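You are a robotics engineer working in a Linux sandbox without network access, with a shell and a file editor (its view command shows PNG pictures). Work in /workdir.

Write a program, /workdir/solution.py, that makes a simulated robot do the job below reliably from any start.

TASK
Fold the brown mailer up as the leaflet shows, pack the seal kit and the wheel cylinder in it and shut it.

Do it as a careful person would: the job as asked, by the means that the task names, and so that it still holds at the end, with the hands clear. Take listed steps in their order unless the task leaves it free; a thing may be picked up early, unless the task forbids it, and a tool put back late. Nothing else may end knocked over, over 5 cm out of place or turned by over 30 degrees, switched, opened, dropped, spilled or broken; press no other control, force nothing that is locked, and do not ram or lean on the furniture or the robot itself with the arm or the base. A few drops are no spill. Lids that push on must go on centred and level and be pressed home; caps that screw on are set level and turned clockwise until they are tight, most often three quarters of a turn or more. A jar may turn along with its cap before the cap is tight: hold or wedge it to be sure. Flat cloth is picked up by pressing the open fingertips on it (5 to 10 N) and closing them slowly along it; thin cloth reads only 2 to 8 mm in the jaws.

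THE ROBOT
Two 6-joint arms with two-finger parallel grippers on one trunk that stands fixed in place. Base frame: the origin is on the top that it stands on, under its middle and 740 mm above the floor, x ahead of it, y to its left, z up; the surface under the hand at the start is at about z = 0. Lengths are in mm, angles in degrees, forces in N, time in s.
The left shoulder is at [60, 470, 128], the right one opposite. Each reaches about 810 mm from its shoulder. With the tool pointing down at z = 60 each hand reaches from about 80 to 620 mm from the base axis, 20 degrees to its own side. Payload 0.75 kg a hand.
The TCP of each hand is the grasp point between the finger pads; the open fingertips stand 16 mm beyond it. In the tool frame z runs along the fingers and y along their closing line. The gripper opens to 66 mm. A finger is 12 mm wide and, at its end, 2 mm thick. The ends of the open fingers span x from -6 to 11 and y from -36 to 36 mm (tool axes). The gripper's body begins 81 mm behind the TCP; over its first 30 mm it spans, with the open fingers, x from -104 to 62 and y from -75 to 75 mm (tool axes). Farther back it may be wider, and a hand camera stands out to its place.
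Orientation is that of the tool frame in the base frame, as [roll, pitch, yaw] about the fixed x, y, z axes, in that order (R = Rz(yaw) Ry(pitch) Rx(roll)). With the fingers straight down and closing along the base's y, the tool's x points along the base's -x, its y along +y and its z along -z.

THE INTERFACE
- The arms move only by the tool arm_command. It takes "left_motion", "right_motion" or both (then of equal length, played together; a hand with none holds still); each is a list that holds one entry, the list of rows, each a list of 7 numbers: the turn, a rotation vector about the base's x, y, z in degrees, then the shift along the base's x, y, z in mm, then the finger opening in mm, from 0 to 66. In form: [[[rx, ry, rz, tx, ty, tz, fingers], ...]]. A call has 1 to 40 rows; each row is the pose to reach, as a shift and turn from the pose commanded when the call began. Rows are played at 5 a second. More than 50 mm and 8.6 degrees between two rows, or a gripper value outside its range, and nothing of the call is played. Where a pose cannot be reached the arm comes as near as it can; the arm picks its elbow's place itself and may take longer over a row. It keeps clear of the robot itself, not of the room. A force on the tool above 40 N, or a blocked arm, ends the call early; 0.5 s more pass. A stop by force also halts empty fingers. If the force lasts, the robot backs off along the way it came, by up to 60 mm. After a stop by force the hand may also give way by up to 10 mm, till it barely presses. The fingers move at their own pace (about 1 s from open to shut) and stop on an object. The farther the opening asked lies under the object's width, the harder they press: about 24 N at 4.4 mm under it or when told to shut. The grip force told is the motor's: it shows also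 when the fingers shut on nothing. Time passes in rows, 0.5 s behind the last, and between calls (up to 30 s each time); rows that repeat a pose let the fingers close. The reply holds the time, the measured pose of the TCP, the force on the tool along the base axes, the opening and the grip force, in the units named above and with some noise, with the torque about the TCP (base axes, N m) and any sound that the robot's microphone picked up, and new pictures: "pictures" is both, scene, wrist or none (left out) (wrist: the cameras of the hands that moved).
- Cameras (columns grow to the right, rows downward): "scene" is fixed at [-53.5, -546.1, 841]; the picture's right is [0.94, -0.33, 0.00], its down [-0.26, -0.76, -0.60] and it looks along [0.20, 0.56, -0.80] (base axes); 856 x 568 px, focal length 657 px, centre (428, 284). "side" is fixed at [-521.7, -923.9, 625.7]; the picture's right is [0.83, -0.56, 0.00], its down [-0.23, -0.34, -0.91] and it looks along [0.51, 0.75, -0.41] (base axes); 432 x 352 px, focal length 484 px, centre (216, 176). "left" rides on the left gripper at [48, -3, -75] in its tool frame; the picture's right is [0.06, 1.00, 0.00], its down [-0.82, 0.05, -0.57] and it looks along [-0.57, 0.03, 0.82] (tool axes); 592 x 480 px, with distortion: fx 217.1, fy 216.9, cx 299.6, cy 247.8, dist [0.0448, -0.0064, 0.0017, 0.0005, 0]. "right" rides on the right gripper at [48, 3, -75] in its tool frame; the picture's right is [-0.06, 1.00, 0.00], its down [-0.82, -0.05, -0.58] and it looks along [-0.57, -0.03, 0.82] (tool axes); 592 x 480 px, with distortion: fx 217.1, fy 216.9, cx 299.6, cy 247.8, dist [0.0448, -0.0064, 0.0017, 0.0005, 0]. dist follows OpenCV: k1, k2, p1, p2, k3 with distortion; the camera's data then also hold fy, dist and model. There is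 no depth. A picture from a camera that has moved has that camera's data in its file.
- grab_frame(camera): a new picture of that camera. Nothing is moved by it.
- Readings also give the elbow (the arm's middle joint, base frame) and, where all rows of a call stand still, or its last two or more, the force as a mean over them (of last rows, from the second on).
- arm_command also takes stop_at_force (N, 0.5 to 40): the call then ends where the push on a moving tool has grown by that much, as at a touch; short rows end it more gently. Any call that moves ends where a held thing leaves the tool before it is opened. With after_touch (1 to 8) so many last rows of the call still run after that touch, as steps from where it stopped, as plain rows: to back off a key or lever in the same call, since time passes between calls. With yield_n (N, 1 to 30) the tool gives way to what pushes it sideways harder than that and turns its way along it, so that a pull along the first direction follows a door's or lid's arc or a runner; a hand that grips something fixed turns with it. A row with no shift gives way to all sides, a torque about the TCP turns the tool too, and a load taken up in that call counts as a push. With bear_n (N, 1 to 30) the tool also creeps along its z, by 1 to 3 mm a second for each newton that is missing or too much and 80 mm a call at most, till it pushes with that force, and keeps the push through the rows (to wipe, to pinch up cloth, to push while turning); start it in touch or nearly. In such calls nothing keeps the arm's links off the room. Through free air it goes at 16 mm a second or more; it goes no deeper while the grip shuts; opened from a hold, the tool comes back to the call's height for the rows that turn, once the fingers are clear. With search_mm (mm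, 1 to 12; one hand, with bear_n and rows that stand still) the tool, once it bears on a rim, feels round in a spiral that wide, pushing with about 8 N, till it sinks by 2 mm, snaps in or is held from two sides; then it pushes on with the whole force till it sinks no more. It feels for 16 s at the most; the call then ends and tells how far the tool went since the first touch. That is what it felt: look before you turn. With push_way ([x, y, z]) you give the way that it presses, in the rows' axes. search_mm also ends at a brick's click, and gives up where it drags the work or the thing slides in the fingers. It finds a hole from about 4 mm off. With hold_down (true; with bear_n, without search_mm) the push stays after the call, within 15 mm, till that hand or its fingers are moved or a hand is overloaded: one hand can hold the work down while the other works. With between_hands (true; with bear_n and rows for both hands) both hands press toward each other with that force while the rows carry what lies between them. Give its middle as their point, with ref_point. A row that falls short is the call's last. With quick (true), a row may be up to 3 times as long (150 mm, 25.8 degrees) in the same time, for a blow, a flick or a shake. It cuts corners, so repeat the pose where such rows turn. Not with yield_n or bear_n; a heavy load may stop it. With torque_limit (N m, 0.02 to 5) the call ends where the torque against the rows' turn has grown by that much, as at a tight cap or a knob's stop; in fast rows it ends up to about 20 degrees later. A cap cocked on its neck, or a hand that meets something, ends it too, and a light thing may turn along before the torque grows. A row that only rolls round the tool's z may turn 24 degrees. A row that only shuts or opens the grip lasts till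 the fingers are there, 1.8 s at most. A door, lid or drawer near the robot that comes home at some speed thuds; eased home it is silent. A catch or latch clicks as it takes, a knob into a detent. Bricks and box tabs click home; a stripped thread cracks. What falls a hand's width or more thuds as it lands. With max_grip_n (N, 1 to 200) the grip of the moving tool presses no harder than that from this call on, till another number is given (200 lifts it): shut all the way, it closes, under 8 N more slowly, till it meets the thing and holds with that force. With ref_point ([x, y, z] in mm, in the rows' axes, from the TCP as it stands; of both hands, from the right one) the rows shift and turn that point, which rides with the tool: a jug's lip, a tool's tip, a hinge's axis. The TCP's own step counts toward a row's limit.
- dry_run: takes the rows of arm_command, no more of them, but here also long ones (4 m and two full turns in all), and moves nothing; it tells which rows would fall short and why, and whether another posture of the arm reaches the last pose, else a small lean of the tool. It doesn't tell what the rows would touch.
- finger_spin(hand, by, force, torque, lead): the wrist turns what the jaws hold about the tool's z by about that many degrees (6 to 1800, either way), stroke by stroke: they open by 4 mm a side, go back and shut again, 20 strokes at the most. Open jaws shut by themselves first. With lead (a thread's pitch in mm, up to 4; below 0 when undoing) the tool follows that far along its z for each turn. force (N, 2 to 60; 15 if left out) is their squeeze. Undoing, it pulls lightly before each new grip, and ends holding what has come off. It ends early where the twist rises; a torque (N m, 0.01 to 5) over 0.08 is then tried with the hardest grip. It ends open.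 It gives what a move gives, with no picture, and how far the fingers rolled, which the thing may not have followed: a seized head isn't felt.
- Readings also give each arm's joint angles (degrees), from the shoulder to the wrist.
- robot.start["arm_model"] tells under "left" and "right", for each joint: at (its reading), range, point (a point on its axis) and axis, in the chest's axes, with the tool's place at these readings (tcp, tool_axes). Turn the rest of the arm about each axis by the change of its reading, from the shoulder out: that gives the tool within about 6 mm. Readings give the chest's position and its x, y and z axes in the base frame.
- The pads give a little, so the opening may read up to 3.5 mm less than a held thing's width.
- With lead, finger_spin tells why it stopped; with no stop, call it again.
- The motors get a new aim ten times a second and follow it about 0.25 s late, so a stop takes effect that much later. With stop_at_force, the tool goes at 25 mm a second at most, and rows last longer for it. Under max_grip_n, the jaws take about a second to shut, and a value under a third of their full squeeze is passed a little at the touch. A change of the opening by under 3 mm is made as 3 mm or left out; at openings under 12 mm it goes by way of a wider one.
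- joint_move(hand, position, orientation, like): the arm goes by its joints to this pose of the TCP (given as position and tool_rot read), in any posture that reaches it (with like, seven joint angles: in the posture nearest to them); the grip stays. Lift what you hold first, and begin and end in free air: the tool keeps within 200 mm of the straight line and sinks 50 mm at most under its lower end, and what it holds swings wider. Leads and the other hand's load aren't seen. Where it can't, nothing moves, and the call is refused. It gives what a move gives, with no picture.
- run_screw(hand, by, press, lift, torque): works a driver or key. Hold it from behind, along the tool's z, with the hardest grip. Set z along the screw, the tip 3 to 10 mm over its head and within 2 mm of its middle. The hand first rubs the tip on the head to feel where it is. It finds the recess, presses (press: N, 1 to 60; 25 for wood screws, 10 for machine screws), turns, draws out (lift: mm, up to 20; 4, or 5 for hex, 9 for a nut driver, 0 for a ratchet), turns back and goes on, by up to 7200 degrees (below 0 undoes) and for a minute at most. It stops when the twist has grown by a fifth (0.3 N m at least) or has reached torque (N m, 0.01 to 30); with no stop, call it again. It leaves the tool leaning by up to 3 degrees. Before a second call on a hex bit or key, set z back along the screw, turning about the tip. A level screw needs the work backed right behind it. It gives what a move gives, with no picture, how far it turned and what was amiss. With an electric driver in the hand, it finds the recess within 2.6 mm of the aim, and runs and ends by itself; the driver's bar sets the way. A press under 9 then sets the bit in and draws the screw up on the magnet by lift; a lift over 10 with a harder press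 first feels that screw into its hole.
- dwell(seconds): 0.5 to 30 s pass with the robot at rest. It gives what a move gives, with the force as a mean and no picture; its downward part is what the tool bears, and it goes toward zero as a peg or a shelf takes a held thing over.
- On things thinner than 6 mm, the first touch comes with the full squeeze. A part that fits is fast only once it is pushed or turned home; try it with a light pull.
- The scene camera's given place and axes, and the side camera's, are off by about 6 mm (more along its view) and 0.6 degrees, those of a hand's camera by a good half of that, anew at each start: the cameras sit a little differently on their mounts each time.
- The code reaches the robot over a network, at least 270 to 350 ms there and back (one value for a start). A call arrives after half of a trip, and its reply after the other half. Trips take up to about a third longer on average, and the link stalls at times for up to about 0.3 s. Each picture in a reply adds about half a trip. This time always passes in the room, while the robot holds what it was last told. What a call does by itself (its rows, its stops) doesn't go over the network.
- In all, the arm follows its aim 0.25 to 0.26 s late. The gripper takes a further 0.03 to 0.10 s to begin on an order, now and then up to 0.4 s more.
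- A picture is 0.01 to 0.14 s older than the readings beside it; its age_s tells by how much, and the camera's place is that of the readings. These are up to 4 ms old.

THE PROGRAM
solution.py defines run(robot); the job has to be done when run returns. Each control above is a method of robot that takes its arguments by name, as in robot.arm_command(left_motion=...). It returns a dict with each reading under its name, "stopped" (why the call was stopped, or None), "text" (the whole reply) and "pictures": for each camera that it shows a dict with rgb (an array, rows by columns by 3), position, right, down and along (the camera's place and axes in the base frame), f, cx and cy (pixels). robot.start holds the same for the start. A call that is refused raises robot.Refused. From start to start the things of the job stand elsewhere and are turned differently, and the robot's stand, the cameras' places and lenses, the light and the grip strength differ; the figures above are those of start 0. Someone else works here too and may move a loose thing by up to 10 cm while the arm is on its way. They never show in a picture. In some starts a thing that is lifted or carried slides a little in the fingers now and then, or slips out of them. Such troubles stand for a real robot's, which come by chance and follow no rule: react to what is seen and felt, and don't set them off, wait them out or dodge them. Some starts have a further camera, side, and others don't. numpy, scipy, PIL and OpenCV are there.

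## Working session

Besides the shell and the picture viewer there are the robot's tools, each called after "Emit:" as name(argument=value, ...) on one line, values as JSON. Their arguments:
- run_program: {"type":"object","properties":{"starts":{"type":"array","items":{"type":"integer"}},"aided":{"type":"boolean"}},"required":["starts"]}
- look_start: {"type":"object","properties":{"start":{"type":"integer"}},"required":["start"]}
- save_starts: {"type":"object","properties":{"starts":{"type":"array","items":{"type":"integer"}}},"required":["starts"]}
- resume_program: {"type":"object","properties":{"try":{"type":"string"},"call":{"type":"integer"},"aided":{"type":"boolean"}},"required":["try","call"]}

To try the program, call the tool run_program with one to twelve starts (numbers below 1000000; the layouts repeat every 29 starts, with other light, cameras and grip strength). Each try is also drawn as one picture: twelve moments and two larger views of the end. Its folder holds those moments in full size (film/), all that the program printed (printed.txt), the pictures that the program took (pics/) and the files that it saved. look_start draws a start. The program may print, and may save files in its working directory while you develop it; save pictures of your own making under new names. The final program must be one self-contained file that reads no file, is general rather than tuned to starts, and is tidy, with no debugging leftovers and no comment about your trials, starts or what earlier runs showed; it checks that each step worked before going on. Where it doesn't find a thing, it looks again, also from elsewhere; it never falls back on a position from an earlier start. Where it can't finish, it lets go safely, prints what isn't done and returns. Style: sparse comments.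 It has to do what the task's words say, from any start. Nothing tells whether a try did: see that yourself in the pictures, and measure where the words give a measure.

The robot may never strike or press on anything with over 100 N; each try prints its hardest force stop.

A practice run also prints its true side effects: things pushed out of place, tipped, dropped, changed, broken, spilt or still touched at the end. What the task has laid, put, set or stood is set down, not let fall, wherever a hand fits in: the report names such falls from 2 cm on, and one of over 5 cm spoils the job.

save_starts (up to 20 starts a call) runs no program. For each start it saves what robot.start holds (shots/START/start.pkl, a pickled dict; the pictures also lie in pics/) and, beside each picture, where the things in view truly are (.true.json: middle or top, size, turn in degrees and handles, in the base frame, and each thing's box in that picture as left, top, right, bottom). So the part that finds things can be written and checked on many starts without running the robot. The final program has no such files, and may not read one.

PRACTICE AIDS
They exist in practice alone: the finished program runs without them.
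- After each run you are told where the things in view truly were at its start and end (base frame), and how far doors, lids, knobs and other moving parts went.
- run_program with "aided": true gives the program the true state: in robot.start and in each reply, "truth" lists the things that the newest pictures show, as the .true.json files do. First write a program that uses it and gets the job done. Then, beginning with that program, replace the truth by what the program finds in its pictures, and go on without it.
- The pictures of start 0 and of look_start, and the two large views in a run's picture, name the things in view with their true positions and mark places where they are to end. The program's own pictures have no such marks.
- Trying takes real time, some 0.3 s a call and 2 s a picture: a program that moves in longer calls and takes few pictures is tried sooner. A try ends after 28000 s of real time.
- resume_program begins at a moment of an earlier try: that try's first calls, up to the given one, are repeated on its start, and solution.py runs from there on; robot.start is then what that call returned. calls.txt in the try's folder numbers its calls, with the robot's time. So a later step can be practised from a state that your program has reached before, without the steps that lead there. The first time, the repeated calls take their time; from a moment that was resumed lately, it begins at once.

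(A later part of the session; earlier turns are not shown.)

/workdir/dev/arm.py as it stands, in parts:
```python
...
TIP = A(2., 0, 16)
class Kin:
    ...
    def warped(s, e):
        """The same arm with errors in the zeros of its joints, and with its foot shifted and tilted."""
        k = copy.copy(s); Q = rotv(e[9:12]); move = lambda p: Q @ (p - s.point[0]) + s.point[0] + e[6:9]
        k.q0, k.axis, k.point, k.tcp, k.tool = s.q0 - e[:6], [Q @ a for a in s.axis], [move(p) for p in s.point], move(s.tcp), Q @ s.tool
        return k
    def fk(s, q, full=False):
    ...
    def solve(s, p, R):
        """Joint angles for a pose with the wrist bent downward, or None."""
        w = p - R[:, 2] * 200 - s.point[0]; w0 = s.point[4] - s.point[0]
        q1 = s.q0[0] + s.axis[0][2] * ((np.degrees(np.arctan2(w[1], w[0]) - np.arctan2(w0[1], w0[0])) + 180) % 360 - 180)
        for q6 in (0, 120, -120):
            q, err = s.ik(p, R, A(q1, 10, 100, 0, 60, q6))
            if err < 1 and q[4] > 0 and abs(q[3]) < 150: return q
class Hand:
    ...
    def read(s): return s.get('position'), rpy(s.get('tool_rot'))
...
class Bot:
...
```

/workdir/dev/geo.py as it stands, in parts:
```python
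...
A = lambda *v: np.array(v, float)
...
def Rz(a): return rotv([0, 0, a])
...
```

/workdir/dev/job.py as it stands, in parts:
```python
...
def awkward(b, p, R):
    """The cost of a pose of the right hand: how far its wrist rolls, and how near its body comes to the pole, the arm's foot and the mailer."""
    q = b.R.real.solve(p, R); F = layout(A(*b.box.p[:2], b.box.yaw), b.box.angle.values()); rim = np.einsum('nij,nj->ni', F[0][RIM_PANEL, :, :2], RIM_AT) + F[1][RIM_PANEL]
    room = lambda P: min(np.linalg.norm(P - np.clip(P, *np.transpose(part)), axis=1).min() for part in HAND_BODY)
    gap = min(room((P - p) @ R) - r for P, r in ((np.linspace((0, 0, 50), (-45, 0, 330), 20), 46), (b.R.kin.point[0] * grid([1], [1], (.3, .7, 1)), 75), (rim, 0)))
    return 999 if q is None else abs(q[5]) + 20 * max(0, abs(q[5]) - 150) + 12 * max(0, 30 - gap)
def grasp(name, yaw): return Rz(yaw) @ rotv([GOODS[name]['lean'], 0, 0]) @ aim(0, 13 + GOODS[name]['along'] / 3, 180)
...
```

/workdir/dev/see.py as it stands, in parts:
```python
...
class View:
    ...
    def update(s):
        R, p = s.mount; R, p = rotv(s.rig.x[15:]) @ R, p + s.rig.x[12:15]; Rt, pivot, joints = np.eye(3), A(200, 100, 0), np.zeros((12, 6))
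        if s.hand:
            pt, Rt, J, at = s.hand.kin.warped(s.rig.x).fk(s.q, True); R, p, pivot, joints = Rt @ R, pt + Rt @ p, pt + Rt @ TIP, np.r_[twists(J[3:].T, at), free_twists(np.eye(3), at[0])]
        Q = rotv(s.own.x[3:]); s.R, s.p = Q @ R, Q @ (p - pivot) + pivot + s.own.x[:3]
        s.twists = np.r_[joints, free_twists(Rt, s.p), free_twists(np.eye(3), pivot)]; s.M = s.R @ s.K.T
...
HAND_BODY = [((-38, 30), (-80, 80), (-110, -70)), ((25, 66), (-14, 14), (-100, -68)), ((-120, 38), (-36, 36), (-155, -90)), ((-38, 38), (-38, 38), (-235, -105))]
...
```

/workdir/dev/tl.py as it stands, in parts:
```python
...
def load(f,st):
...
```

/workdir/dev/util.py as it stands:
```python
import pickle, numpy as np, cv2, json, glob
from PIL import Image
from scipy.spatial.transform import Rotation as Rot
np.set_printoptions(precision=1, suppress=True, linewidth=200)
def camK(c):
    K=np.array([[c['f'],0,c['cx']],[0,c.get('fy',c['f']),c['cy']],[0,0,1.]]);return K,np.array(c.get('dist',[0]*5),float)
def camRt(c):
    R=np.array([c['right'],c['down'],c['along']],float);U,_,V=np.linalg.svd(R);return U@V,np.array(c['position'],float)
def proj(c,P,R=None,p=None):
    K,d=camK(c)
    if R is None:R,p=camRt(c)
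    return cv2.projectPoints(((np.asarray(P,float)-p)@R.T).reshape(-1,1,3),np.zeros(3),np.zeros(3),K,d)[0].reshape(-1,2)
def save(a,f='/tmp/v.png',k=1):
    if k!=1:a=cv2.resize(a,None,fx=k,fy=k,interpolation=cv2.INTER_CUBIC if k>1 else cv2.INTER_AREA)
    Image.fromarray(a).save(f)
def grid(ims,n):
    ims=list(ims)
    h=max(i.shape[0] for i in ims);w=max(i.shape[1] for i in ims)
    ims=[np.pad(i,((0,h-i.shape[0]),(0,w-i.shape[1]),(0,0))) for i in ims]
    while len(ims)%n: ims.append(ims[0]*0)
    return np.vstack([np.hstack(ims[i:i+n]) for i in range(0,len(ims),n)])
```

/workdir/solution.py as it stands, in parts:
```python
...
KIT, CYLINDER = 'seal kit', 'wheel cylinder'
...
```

```bash
cd /workdir; cat > /tmp/pk.py <<'E'
import cv2,numpy as np,sys,glob,json,os
ims=[]
for run in sys.argv[1:]:
    d=glob.glob('/workdir/runs/'+run+'*')[0]
    calls=[l.split() for l in open(d+'/calls.txt')]
    log=open(d+'/log.txt').read().split('\n')
    n=[int(l.split()[0]) for l in log if ' lifted ' in l][-1]
    pics=sorted(f for f in os.listdir(d+'/pics') if f.endswith('png') and not f.startswith('000'))
    grabs=[int(c[0]) for c in calls if c[-1]=='grab_frame']
    m=dict(zip(grabs,pics)); sel=[m[g] for g in grabs if g>=n and 'right' in m[g]][:4]
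    prev=[m[g] for g in grabs if g<n][-1]
    for f in [prev]+sel[:3]:
        im=np.ascontiguousarray(cv2.imread(d+'/pics/'+f)[::-1,::-1][60:440,130:460])
        cv2.putText(im,run+' '+f,(3,14),0,.5,(0,0,255),1); ims.append(im)
cv2.imwrite('/tmp/v.png',np.vstack([np.hstack(ims[i:i+4]) for i in range(0,len(ims),4)]))
E
python3 /tmp/pk.py 090_start19 090_start28 090_start16 090_start17
```

```text
(no output)
```

View /tmp/v.png

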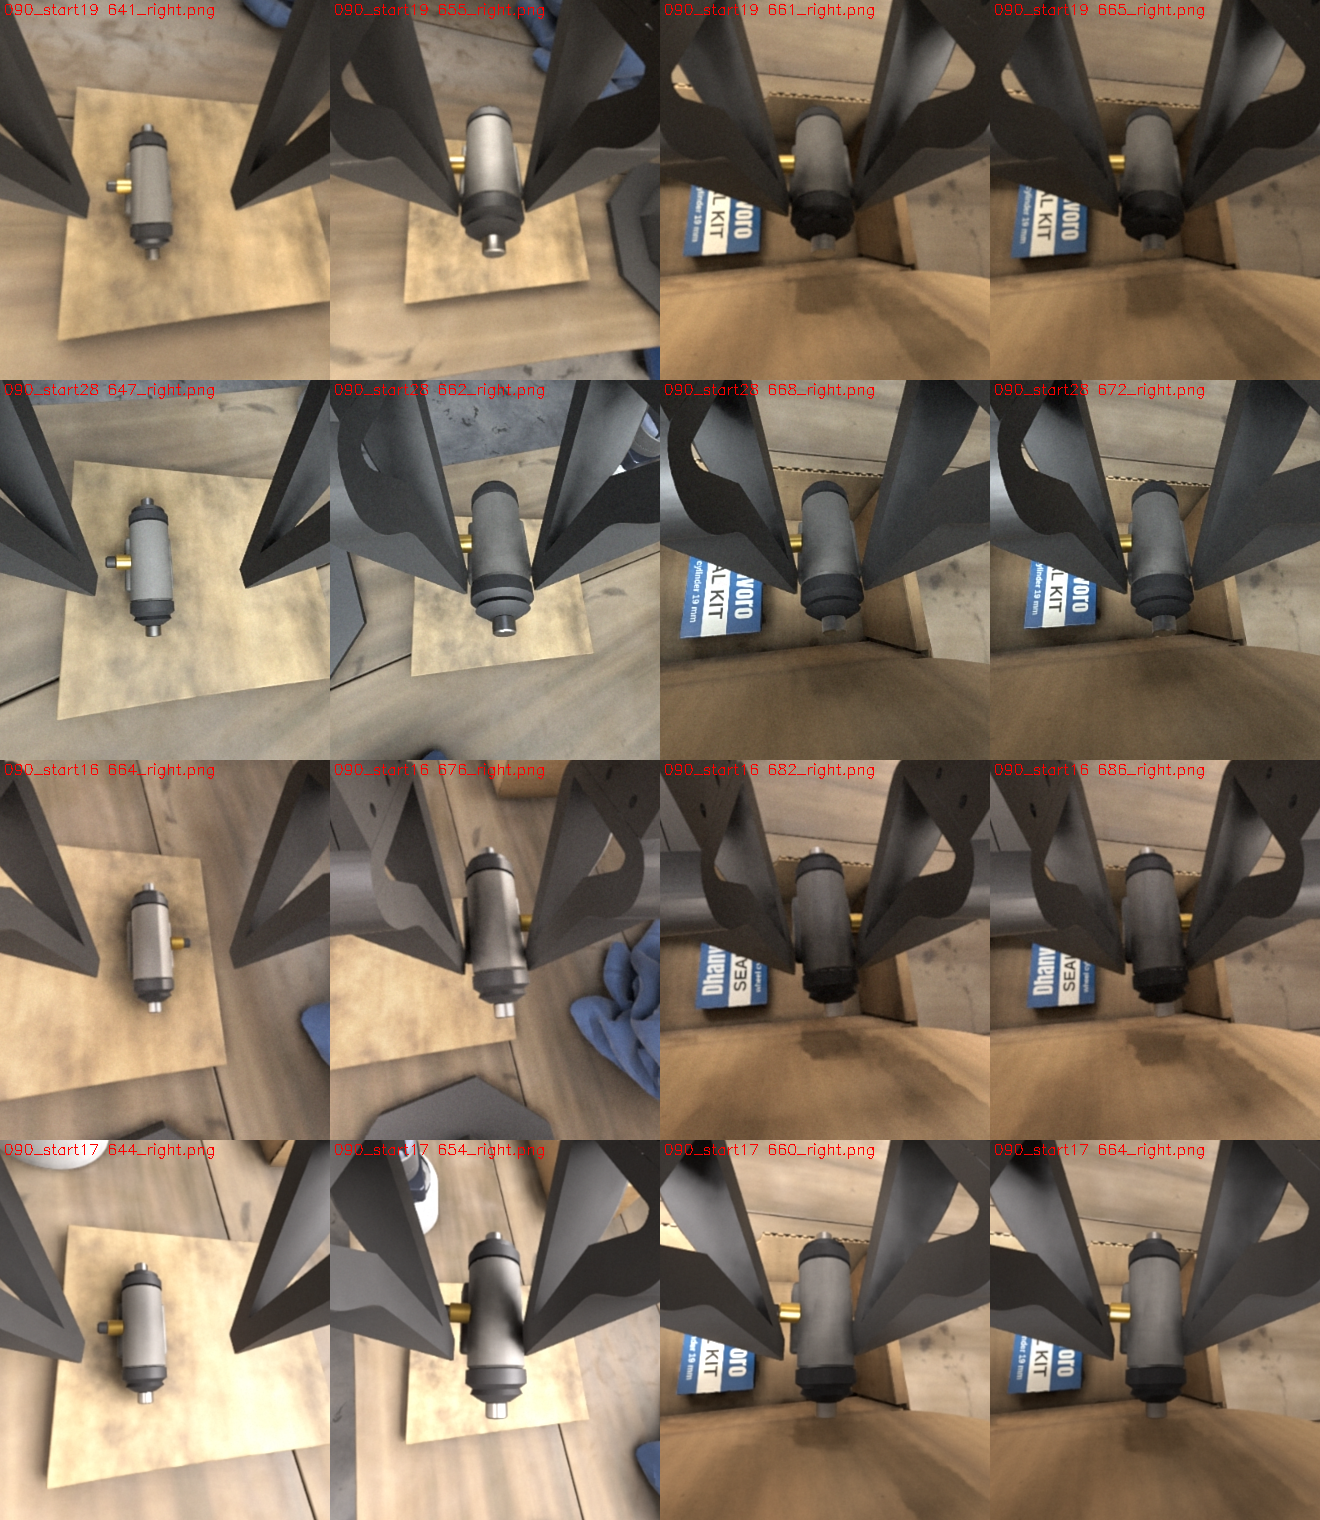

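```bash
cd /workdir; cat > /tmp/aw.py <<'E'
import sys,pickle,glob; sys.path.insert(0,'/workdir/dev')
import numpy as np
src=''.join(open('/workdir/dev/%s.py'%k).read() for k in 'geo box arm see track goods act job'.split())
G={'log':print}; exec(src,G); globals().update(G)
np.set_printoptions(precision=1,suppress=True)
st=pickle.load(open('/workdir/runs/090_start20/state_leave.pkl','rb'))
class R_: start=dict(st['last'],arm_model=st['arm_model'])
b=Bot(R_); vars(b.box).update(st['box'])
for h in b.hands: h.real=h.kin.warped(st['rigs'][h.name])
p=A(89.9,-312.8,12)
for a in (0,180):
    yaw=-21.7+a; Q=grasp(KIT,yaw); P=p+Rz(yaw)@A(4,0,24); print(a,awkward(b,P,Q),b.R.real.solve(P,Q))
    for z in (22,14,0):
        P=p+Rz(yaw)@A(4,0,z)-Q@TIP; q=b.R.real.solve(P,Q); print('  ',z,q,b.R.real.fk(q,True)[3][[2,4]].ravel())
print(HAND_BODY, b.R.kin.range.T, b.R.kin.point)
E
python3 /tmp/aw.py; grep -h 'out of reach' runs/08[01]*/log.txt runs/090*/log.txt | cut -c1-200; ./v.py @090_start17 w=500 n=3 '764_look' '765_look' '766_look' '788_look' '789_look' '790_look'
```

```text
0 300.24925916752585 [ 95.2 -20.7 152.9 -17.9  54.6 -54. ]
   22 [ 96.9 -22.5 151.  -17.   58.4 -53.6] [  68.4 -529.9  425.6   42.1 -293.8  242.5]
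   14 [ 96.9 -21.  151.9 -17.3  56.2 -52.9] [  67.6 -522.4  427.    42.1 -293.8  234.5]
   0 [ 96.8 -18.3 153.3 -18.1  52.2 -51.6] [  66.  -507.9  429.2   42.1 -293.8  220.5]
180 381.20838289545935 [ 64.  -24.8 155.8  15.8  50.8  73.9]
   22 [ 61.9 -27.1 154.2  14.8  55.   73.4] [  21.9 -544.1  420.1  137.6 -331.8  242.5]
   14 [ 61.9 -25.6 155.1  15.3  52.7  72.5] [  25.7 -537.3  422.1  137.6 -331.8  234.5]
   0 [ 61.9 -22.7 156.6  16.3  48.5  70.8] [  33.  -524.   425.6  137.6 -331.8  220.5]
[((-38, 30), (-80, 80), (-110, -70)), ((25, 66), (-14, 14), (-100, -68)), ((-120, 38), (-36, 36), (-155, -90)), ((-38, 38), (-38, 38), (-235, -105))] [[-173.5 -102.5    3.5 -173.5 -103.5 -173.5]
 [ 173.5   68.5  176.5  173.5  124.5  173.5]] [array([  60., -470.,   80.]), array([  60., -470.,  128.]), array([ 153.3, -385.8,  406.9]), array([ 301.8, -251.9,  407.6]), array([ 376. , -184.9,  407.9]), array([ 375.2, -185.8,  303.2])]
593 >> left hand out of reach, approached as far as the arm can: row 31 (row 31: joint 6 at its end (1 is at the shoulder); short by 2.0 mm and 3.0 degrees)
594 >> left hand out of reach, approached as far as the arm can: row 1 (row 1: joint 6 at its end (1 is at the shoulder); short by 2.0 mm and 8.0 degrees)
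37 >> left hand out of reach, approached as far as the arm can: row 4 (row 4: the arm would meet the other arm; short by 1.0 mm and 3.0 degrees)
665 >> right hand out of reach, approached as far as the arm can: row 3 (row 3: the arm would meet the robot's body; short by 6.0 mm and 0.0 degrees)
```

View /tmp/v.png

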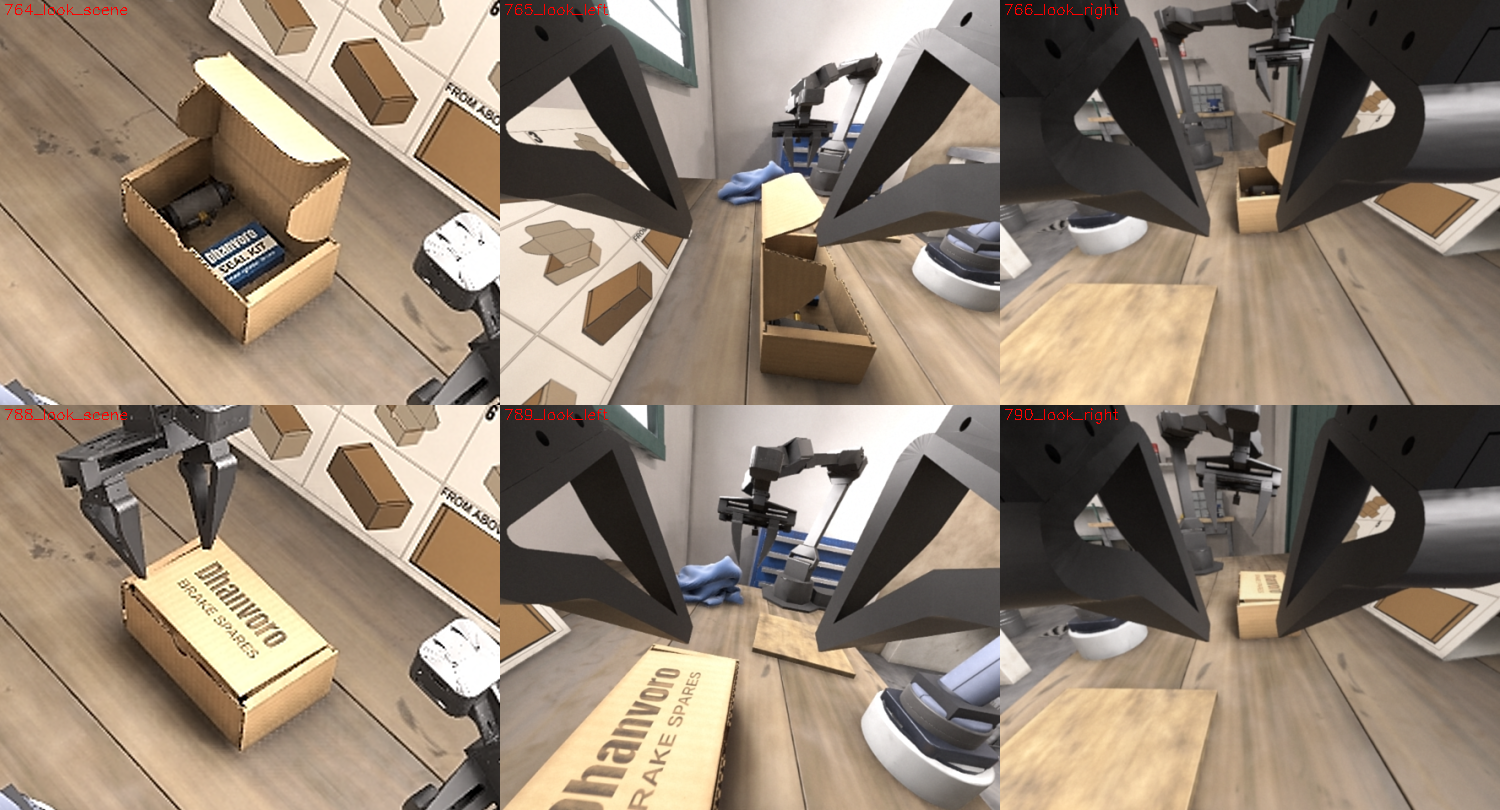

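```bash
cd /workdir; awk '/^== flip_left/{p=1} /^== ear_b1L/{p=0} p' runs/090_start20/log.txt | grep -v 'seen\|fine' | cut -c1-170; for s in 28 30 16 26; do echo "--- $s"; awk '/^== ear_b2L/{p=1} /^== ear_fL/{p=0} p' runs/090_start$s/log.txt | grep -v 'seen' | cut -c1-200; done
```

```text
== flip_left
457 look t 749.3 ([264.0, 58.0, 2.0], 1.0, 0) front=89 back=88 lid=-14 fearL=-38 bearL=-37 wingR=-2 topR=83
  touch l z -1.0 give 0.31 pen 2.5 F [ 0.4 -1.2 15.9]
    down out [ -6.9 224.1   1.8] in [ -5.8 158.2   4.2] tilt 1.8 F [-8. 10. 13.] w 65.9 0.2
    nip out [ -6.1 215.8   1.8] in [ -6.1 170.1   5.2] tilt 3.5 F [ 0.  3. 12.] w 45.8 2.6
470 look t 771.6 ([266.0, 49.0, 2.0], 1.0, 0) front=89 back=88 fearL=-38 bearL=-37 fearR=89 topR=83
  touch l z -1.1 give 0.32 pen 2.4 F [ 1.7 -0.1 23.5]
    down out [ -7.  225.1   1.6] in [ -5.5 159.2   3.9] tilt 1.8 F [-6. 10. 15.] w 65.9 1.2
    nip out [ -6.4 213.8   2. ] in [ -6.3 168.8   5.4] tilt 3.3 F [ 1.  1. 12.] w 45.1 0.9
487 look t 800.0 ([267.0, 39.0, 2.0], 1.0, 0) front=89 fearL=-38 bearL=-37 fearR=89 outerR=90 topR=83
  touch l z -0.9 give 0.33 pen 2.6 F [-0.6  0.3 19.8]
    down out [ -7.4 223.6   1.9] in [ -6.2 157.8   4.4] tilt 1.8 F [-8. 11. 12.] w 65.9 0.0
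    nip out [ -6.6 213.7   2. ] in [ -6.5 169.    5.8] tilt 3.5 F [ 2. -2. 11.] w 44.8 0.4
500 look t 822.7 ([269.0, 29.0, 2.0], 1.0, 0) fearL=-38 bearL=-37 fearR=89 outerR=90 topR=83 innerR=96
  BLOCKED Blocked
503 blocked t 822.7 ([269.0, 29.0, 2.0], 1.0, 0) fearL=-38 bearL=-37 fearR=89 outerR=90 topR=83 innerR=96
509 look t 831.6 ([269.0, 29.0, 2.0], 1.0, 0) fearL=-38 bearL=-37 fearR=89 outerR=90 topR=83 innerR=96
513 look t 835.5 ([269.0, 29.0, 2.0], 1.0, 0) front=89 back=89 fearL=-38 bearL=-37 fearR=89 topR=83
  touch l z -1.0 give 0.35 pen 2.5 F [-0.2  1.1 19.1]
    down out [ -5.2 222.   -0.7] in [ -5.  156.1   1.9] tilt 1.8 F [-3.  7. 16.] w 65.9 0.0
    nip out [ -5.1 221.6  -0.7] in [ -4.9 156.1   1.9] tilt 1.8 F [-5.  7. 17.] w 65.6 6.4
    flip out [ -4.1 205.   39.1] in [ -3.3 152.    2.8] tilt 1.8 F [-6. 19. 17.] w 64.3 7.0
527 look t 864.0 ([275.0, 20.0, 2.0], -2.0, 0) front=89 fearL=-38 bearL=-37 innerL=13 fearR=89 outerR=90 topR=83
== hold_right
  ASTRAY
532 look t 872.5 ([275.0, 20.0, 2.0], -2.0, 0) front=89 back=89 lid=-13 tuck=16 fearL=-38 fearR=89 bearR=89 outerR=90 topR=83 innerR=96
537 carried r tip [-17.5 -48.3  42.1] err [0. 0. 0.] F [ -3. -16.   0.] w 8.6
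543 look t 889.1 ([264.0, 57.0, 2.0], 0.0, 0) front=89 back=89 lid=-13 tuck=16 fearL=-38 fearR=89 bearR=89 outerR=90 topR=83 innerR=97
550 look t 908.1 ([264.0, 57.0, 2.0], 0.0, 0) front=89 back=89 lid=-13 tuck=16 fearL=-38 innerL=13 fearR=89 bearR=89 outerR=90 topR=83 innerR=97
  hold r [ 1.2  6.1 -2.5] F [ 0.5 -2.  24.3]
557 look t 917.6 ([266.0, 62.0, 2.0], 0.0, 0) front=89 back=89 lid=-13 fearL=-38 innerL=13 fearR=89 bearR=89 outerR=90 topR=83 innerR=97
--- 28
== ear_b2L
    lack [-0.1  1.4  1.4] lag [ 0.7  1.6 -1. ] F [-7.  8.  2.] other [-2. -2. 21.]
480 look t 767.8 ([270.0, 62.0, 2.0], -2.0, 0) front=89 fearL=-37 bearL=85 innerL=13 fearR=89 bearR=90 outerR=90 topR=81 innerR=99
  WRONG [ 5.4 -2.1 -0.2]
  NOT MET {'bearL': 82}
    lack [ 0.5 -0.9  0.7] lag [ 1.6  2.4 -1.4] F [-7.  9.  3.] other [ 0.  1. 20.]
494 look t 785.1 ([270.0, 62.0, 2.0], -2.0, 0) front=89 fearL=-37 bearL=89 innerL=13 fearR=89 bearR=90 outerR=90 topR=81 innerR=99
  WRONG [ 5.4 -1.7 -0.3]
--- 30
== ear_b2L
    lack [ 0.1  0.6 -0.1] lag [1.3 0.2 0.9] F [-8. 11.  1.] other [-1. -3. 19.]
460 look t 737.5 ([270.0, 61.0, 2.0], -1.0, 0) front=89 fearL=-36 bearL=84 innerL=12 fearR=89 bearR=90 outerR=90 topR=81 innerR=98
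  fine [ 2.1 -1.9 -0. ]
  NOT MET {'bearL': 82}
    lack [ 0.5  1.  -0.2] lag [-0.  -0.5  1. ] F [-7. 11.  1.] other [-0. -2. 20.]
474 look t 754.4 ([271.0, 61.0, 2.0], -1.0, 0) front=89 fearL=-36 bearL=88 innerL=12 fearR=89 bearR=90 outerR=90 topR=81 innerR=98
  fine [ 1.1 -1.4 -0.1]
--- 16
== ear_b2L
    lack [-0.2  1.4 -0.3] lag [ 0.8  0.3 -0.1] F [-6.  9.  2.] other [-1. -4. 19.]
506 look t 813.3 ([273.0, 62.0, 2.0], 0.0, 0) front=89 fearL=-37 bearL=86 innerL=13 fearR=89 bearR=90 outerR=90 topR=81 innerR=98
  WRONG [ 0.4 -5.3 -1.1]
--- 26
== ear_b2L
    lack [1.2 0.6 0.5] lag [-0.3 -0.7  0.6] F [-6. 10.  1.] other [-1. -3. 20.]
464 look t 770.7 ([268.0, 60.0, 2.0], -1.0, 0) front=89 fearL=-37 bearL=83 innerL=14 fearR=89 bearR=90 outerR=90 topR=81 innerR=98
  WRONG [ 5.2 -3.6 -0.2]
```

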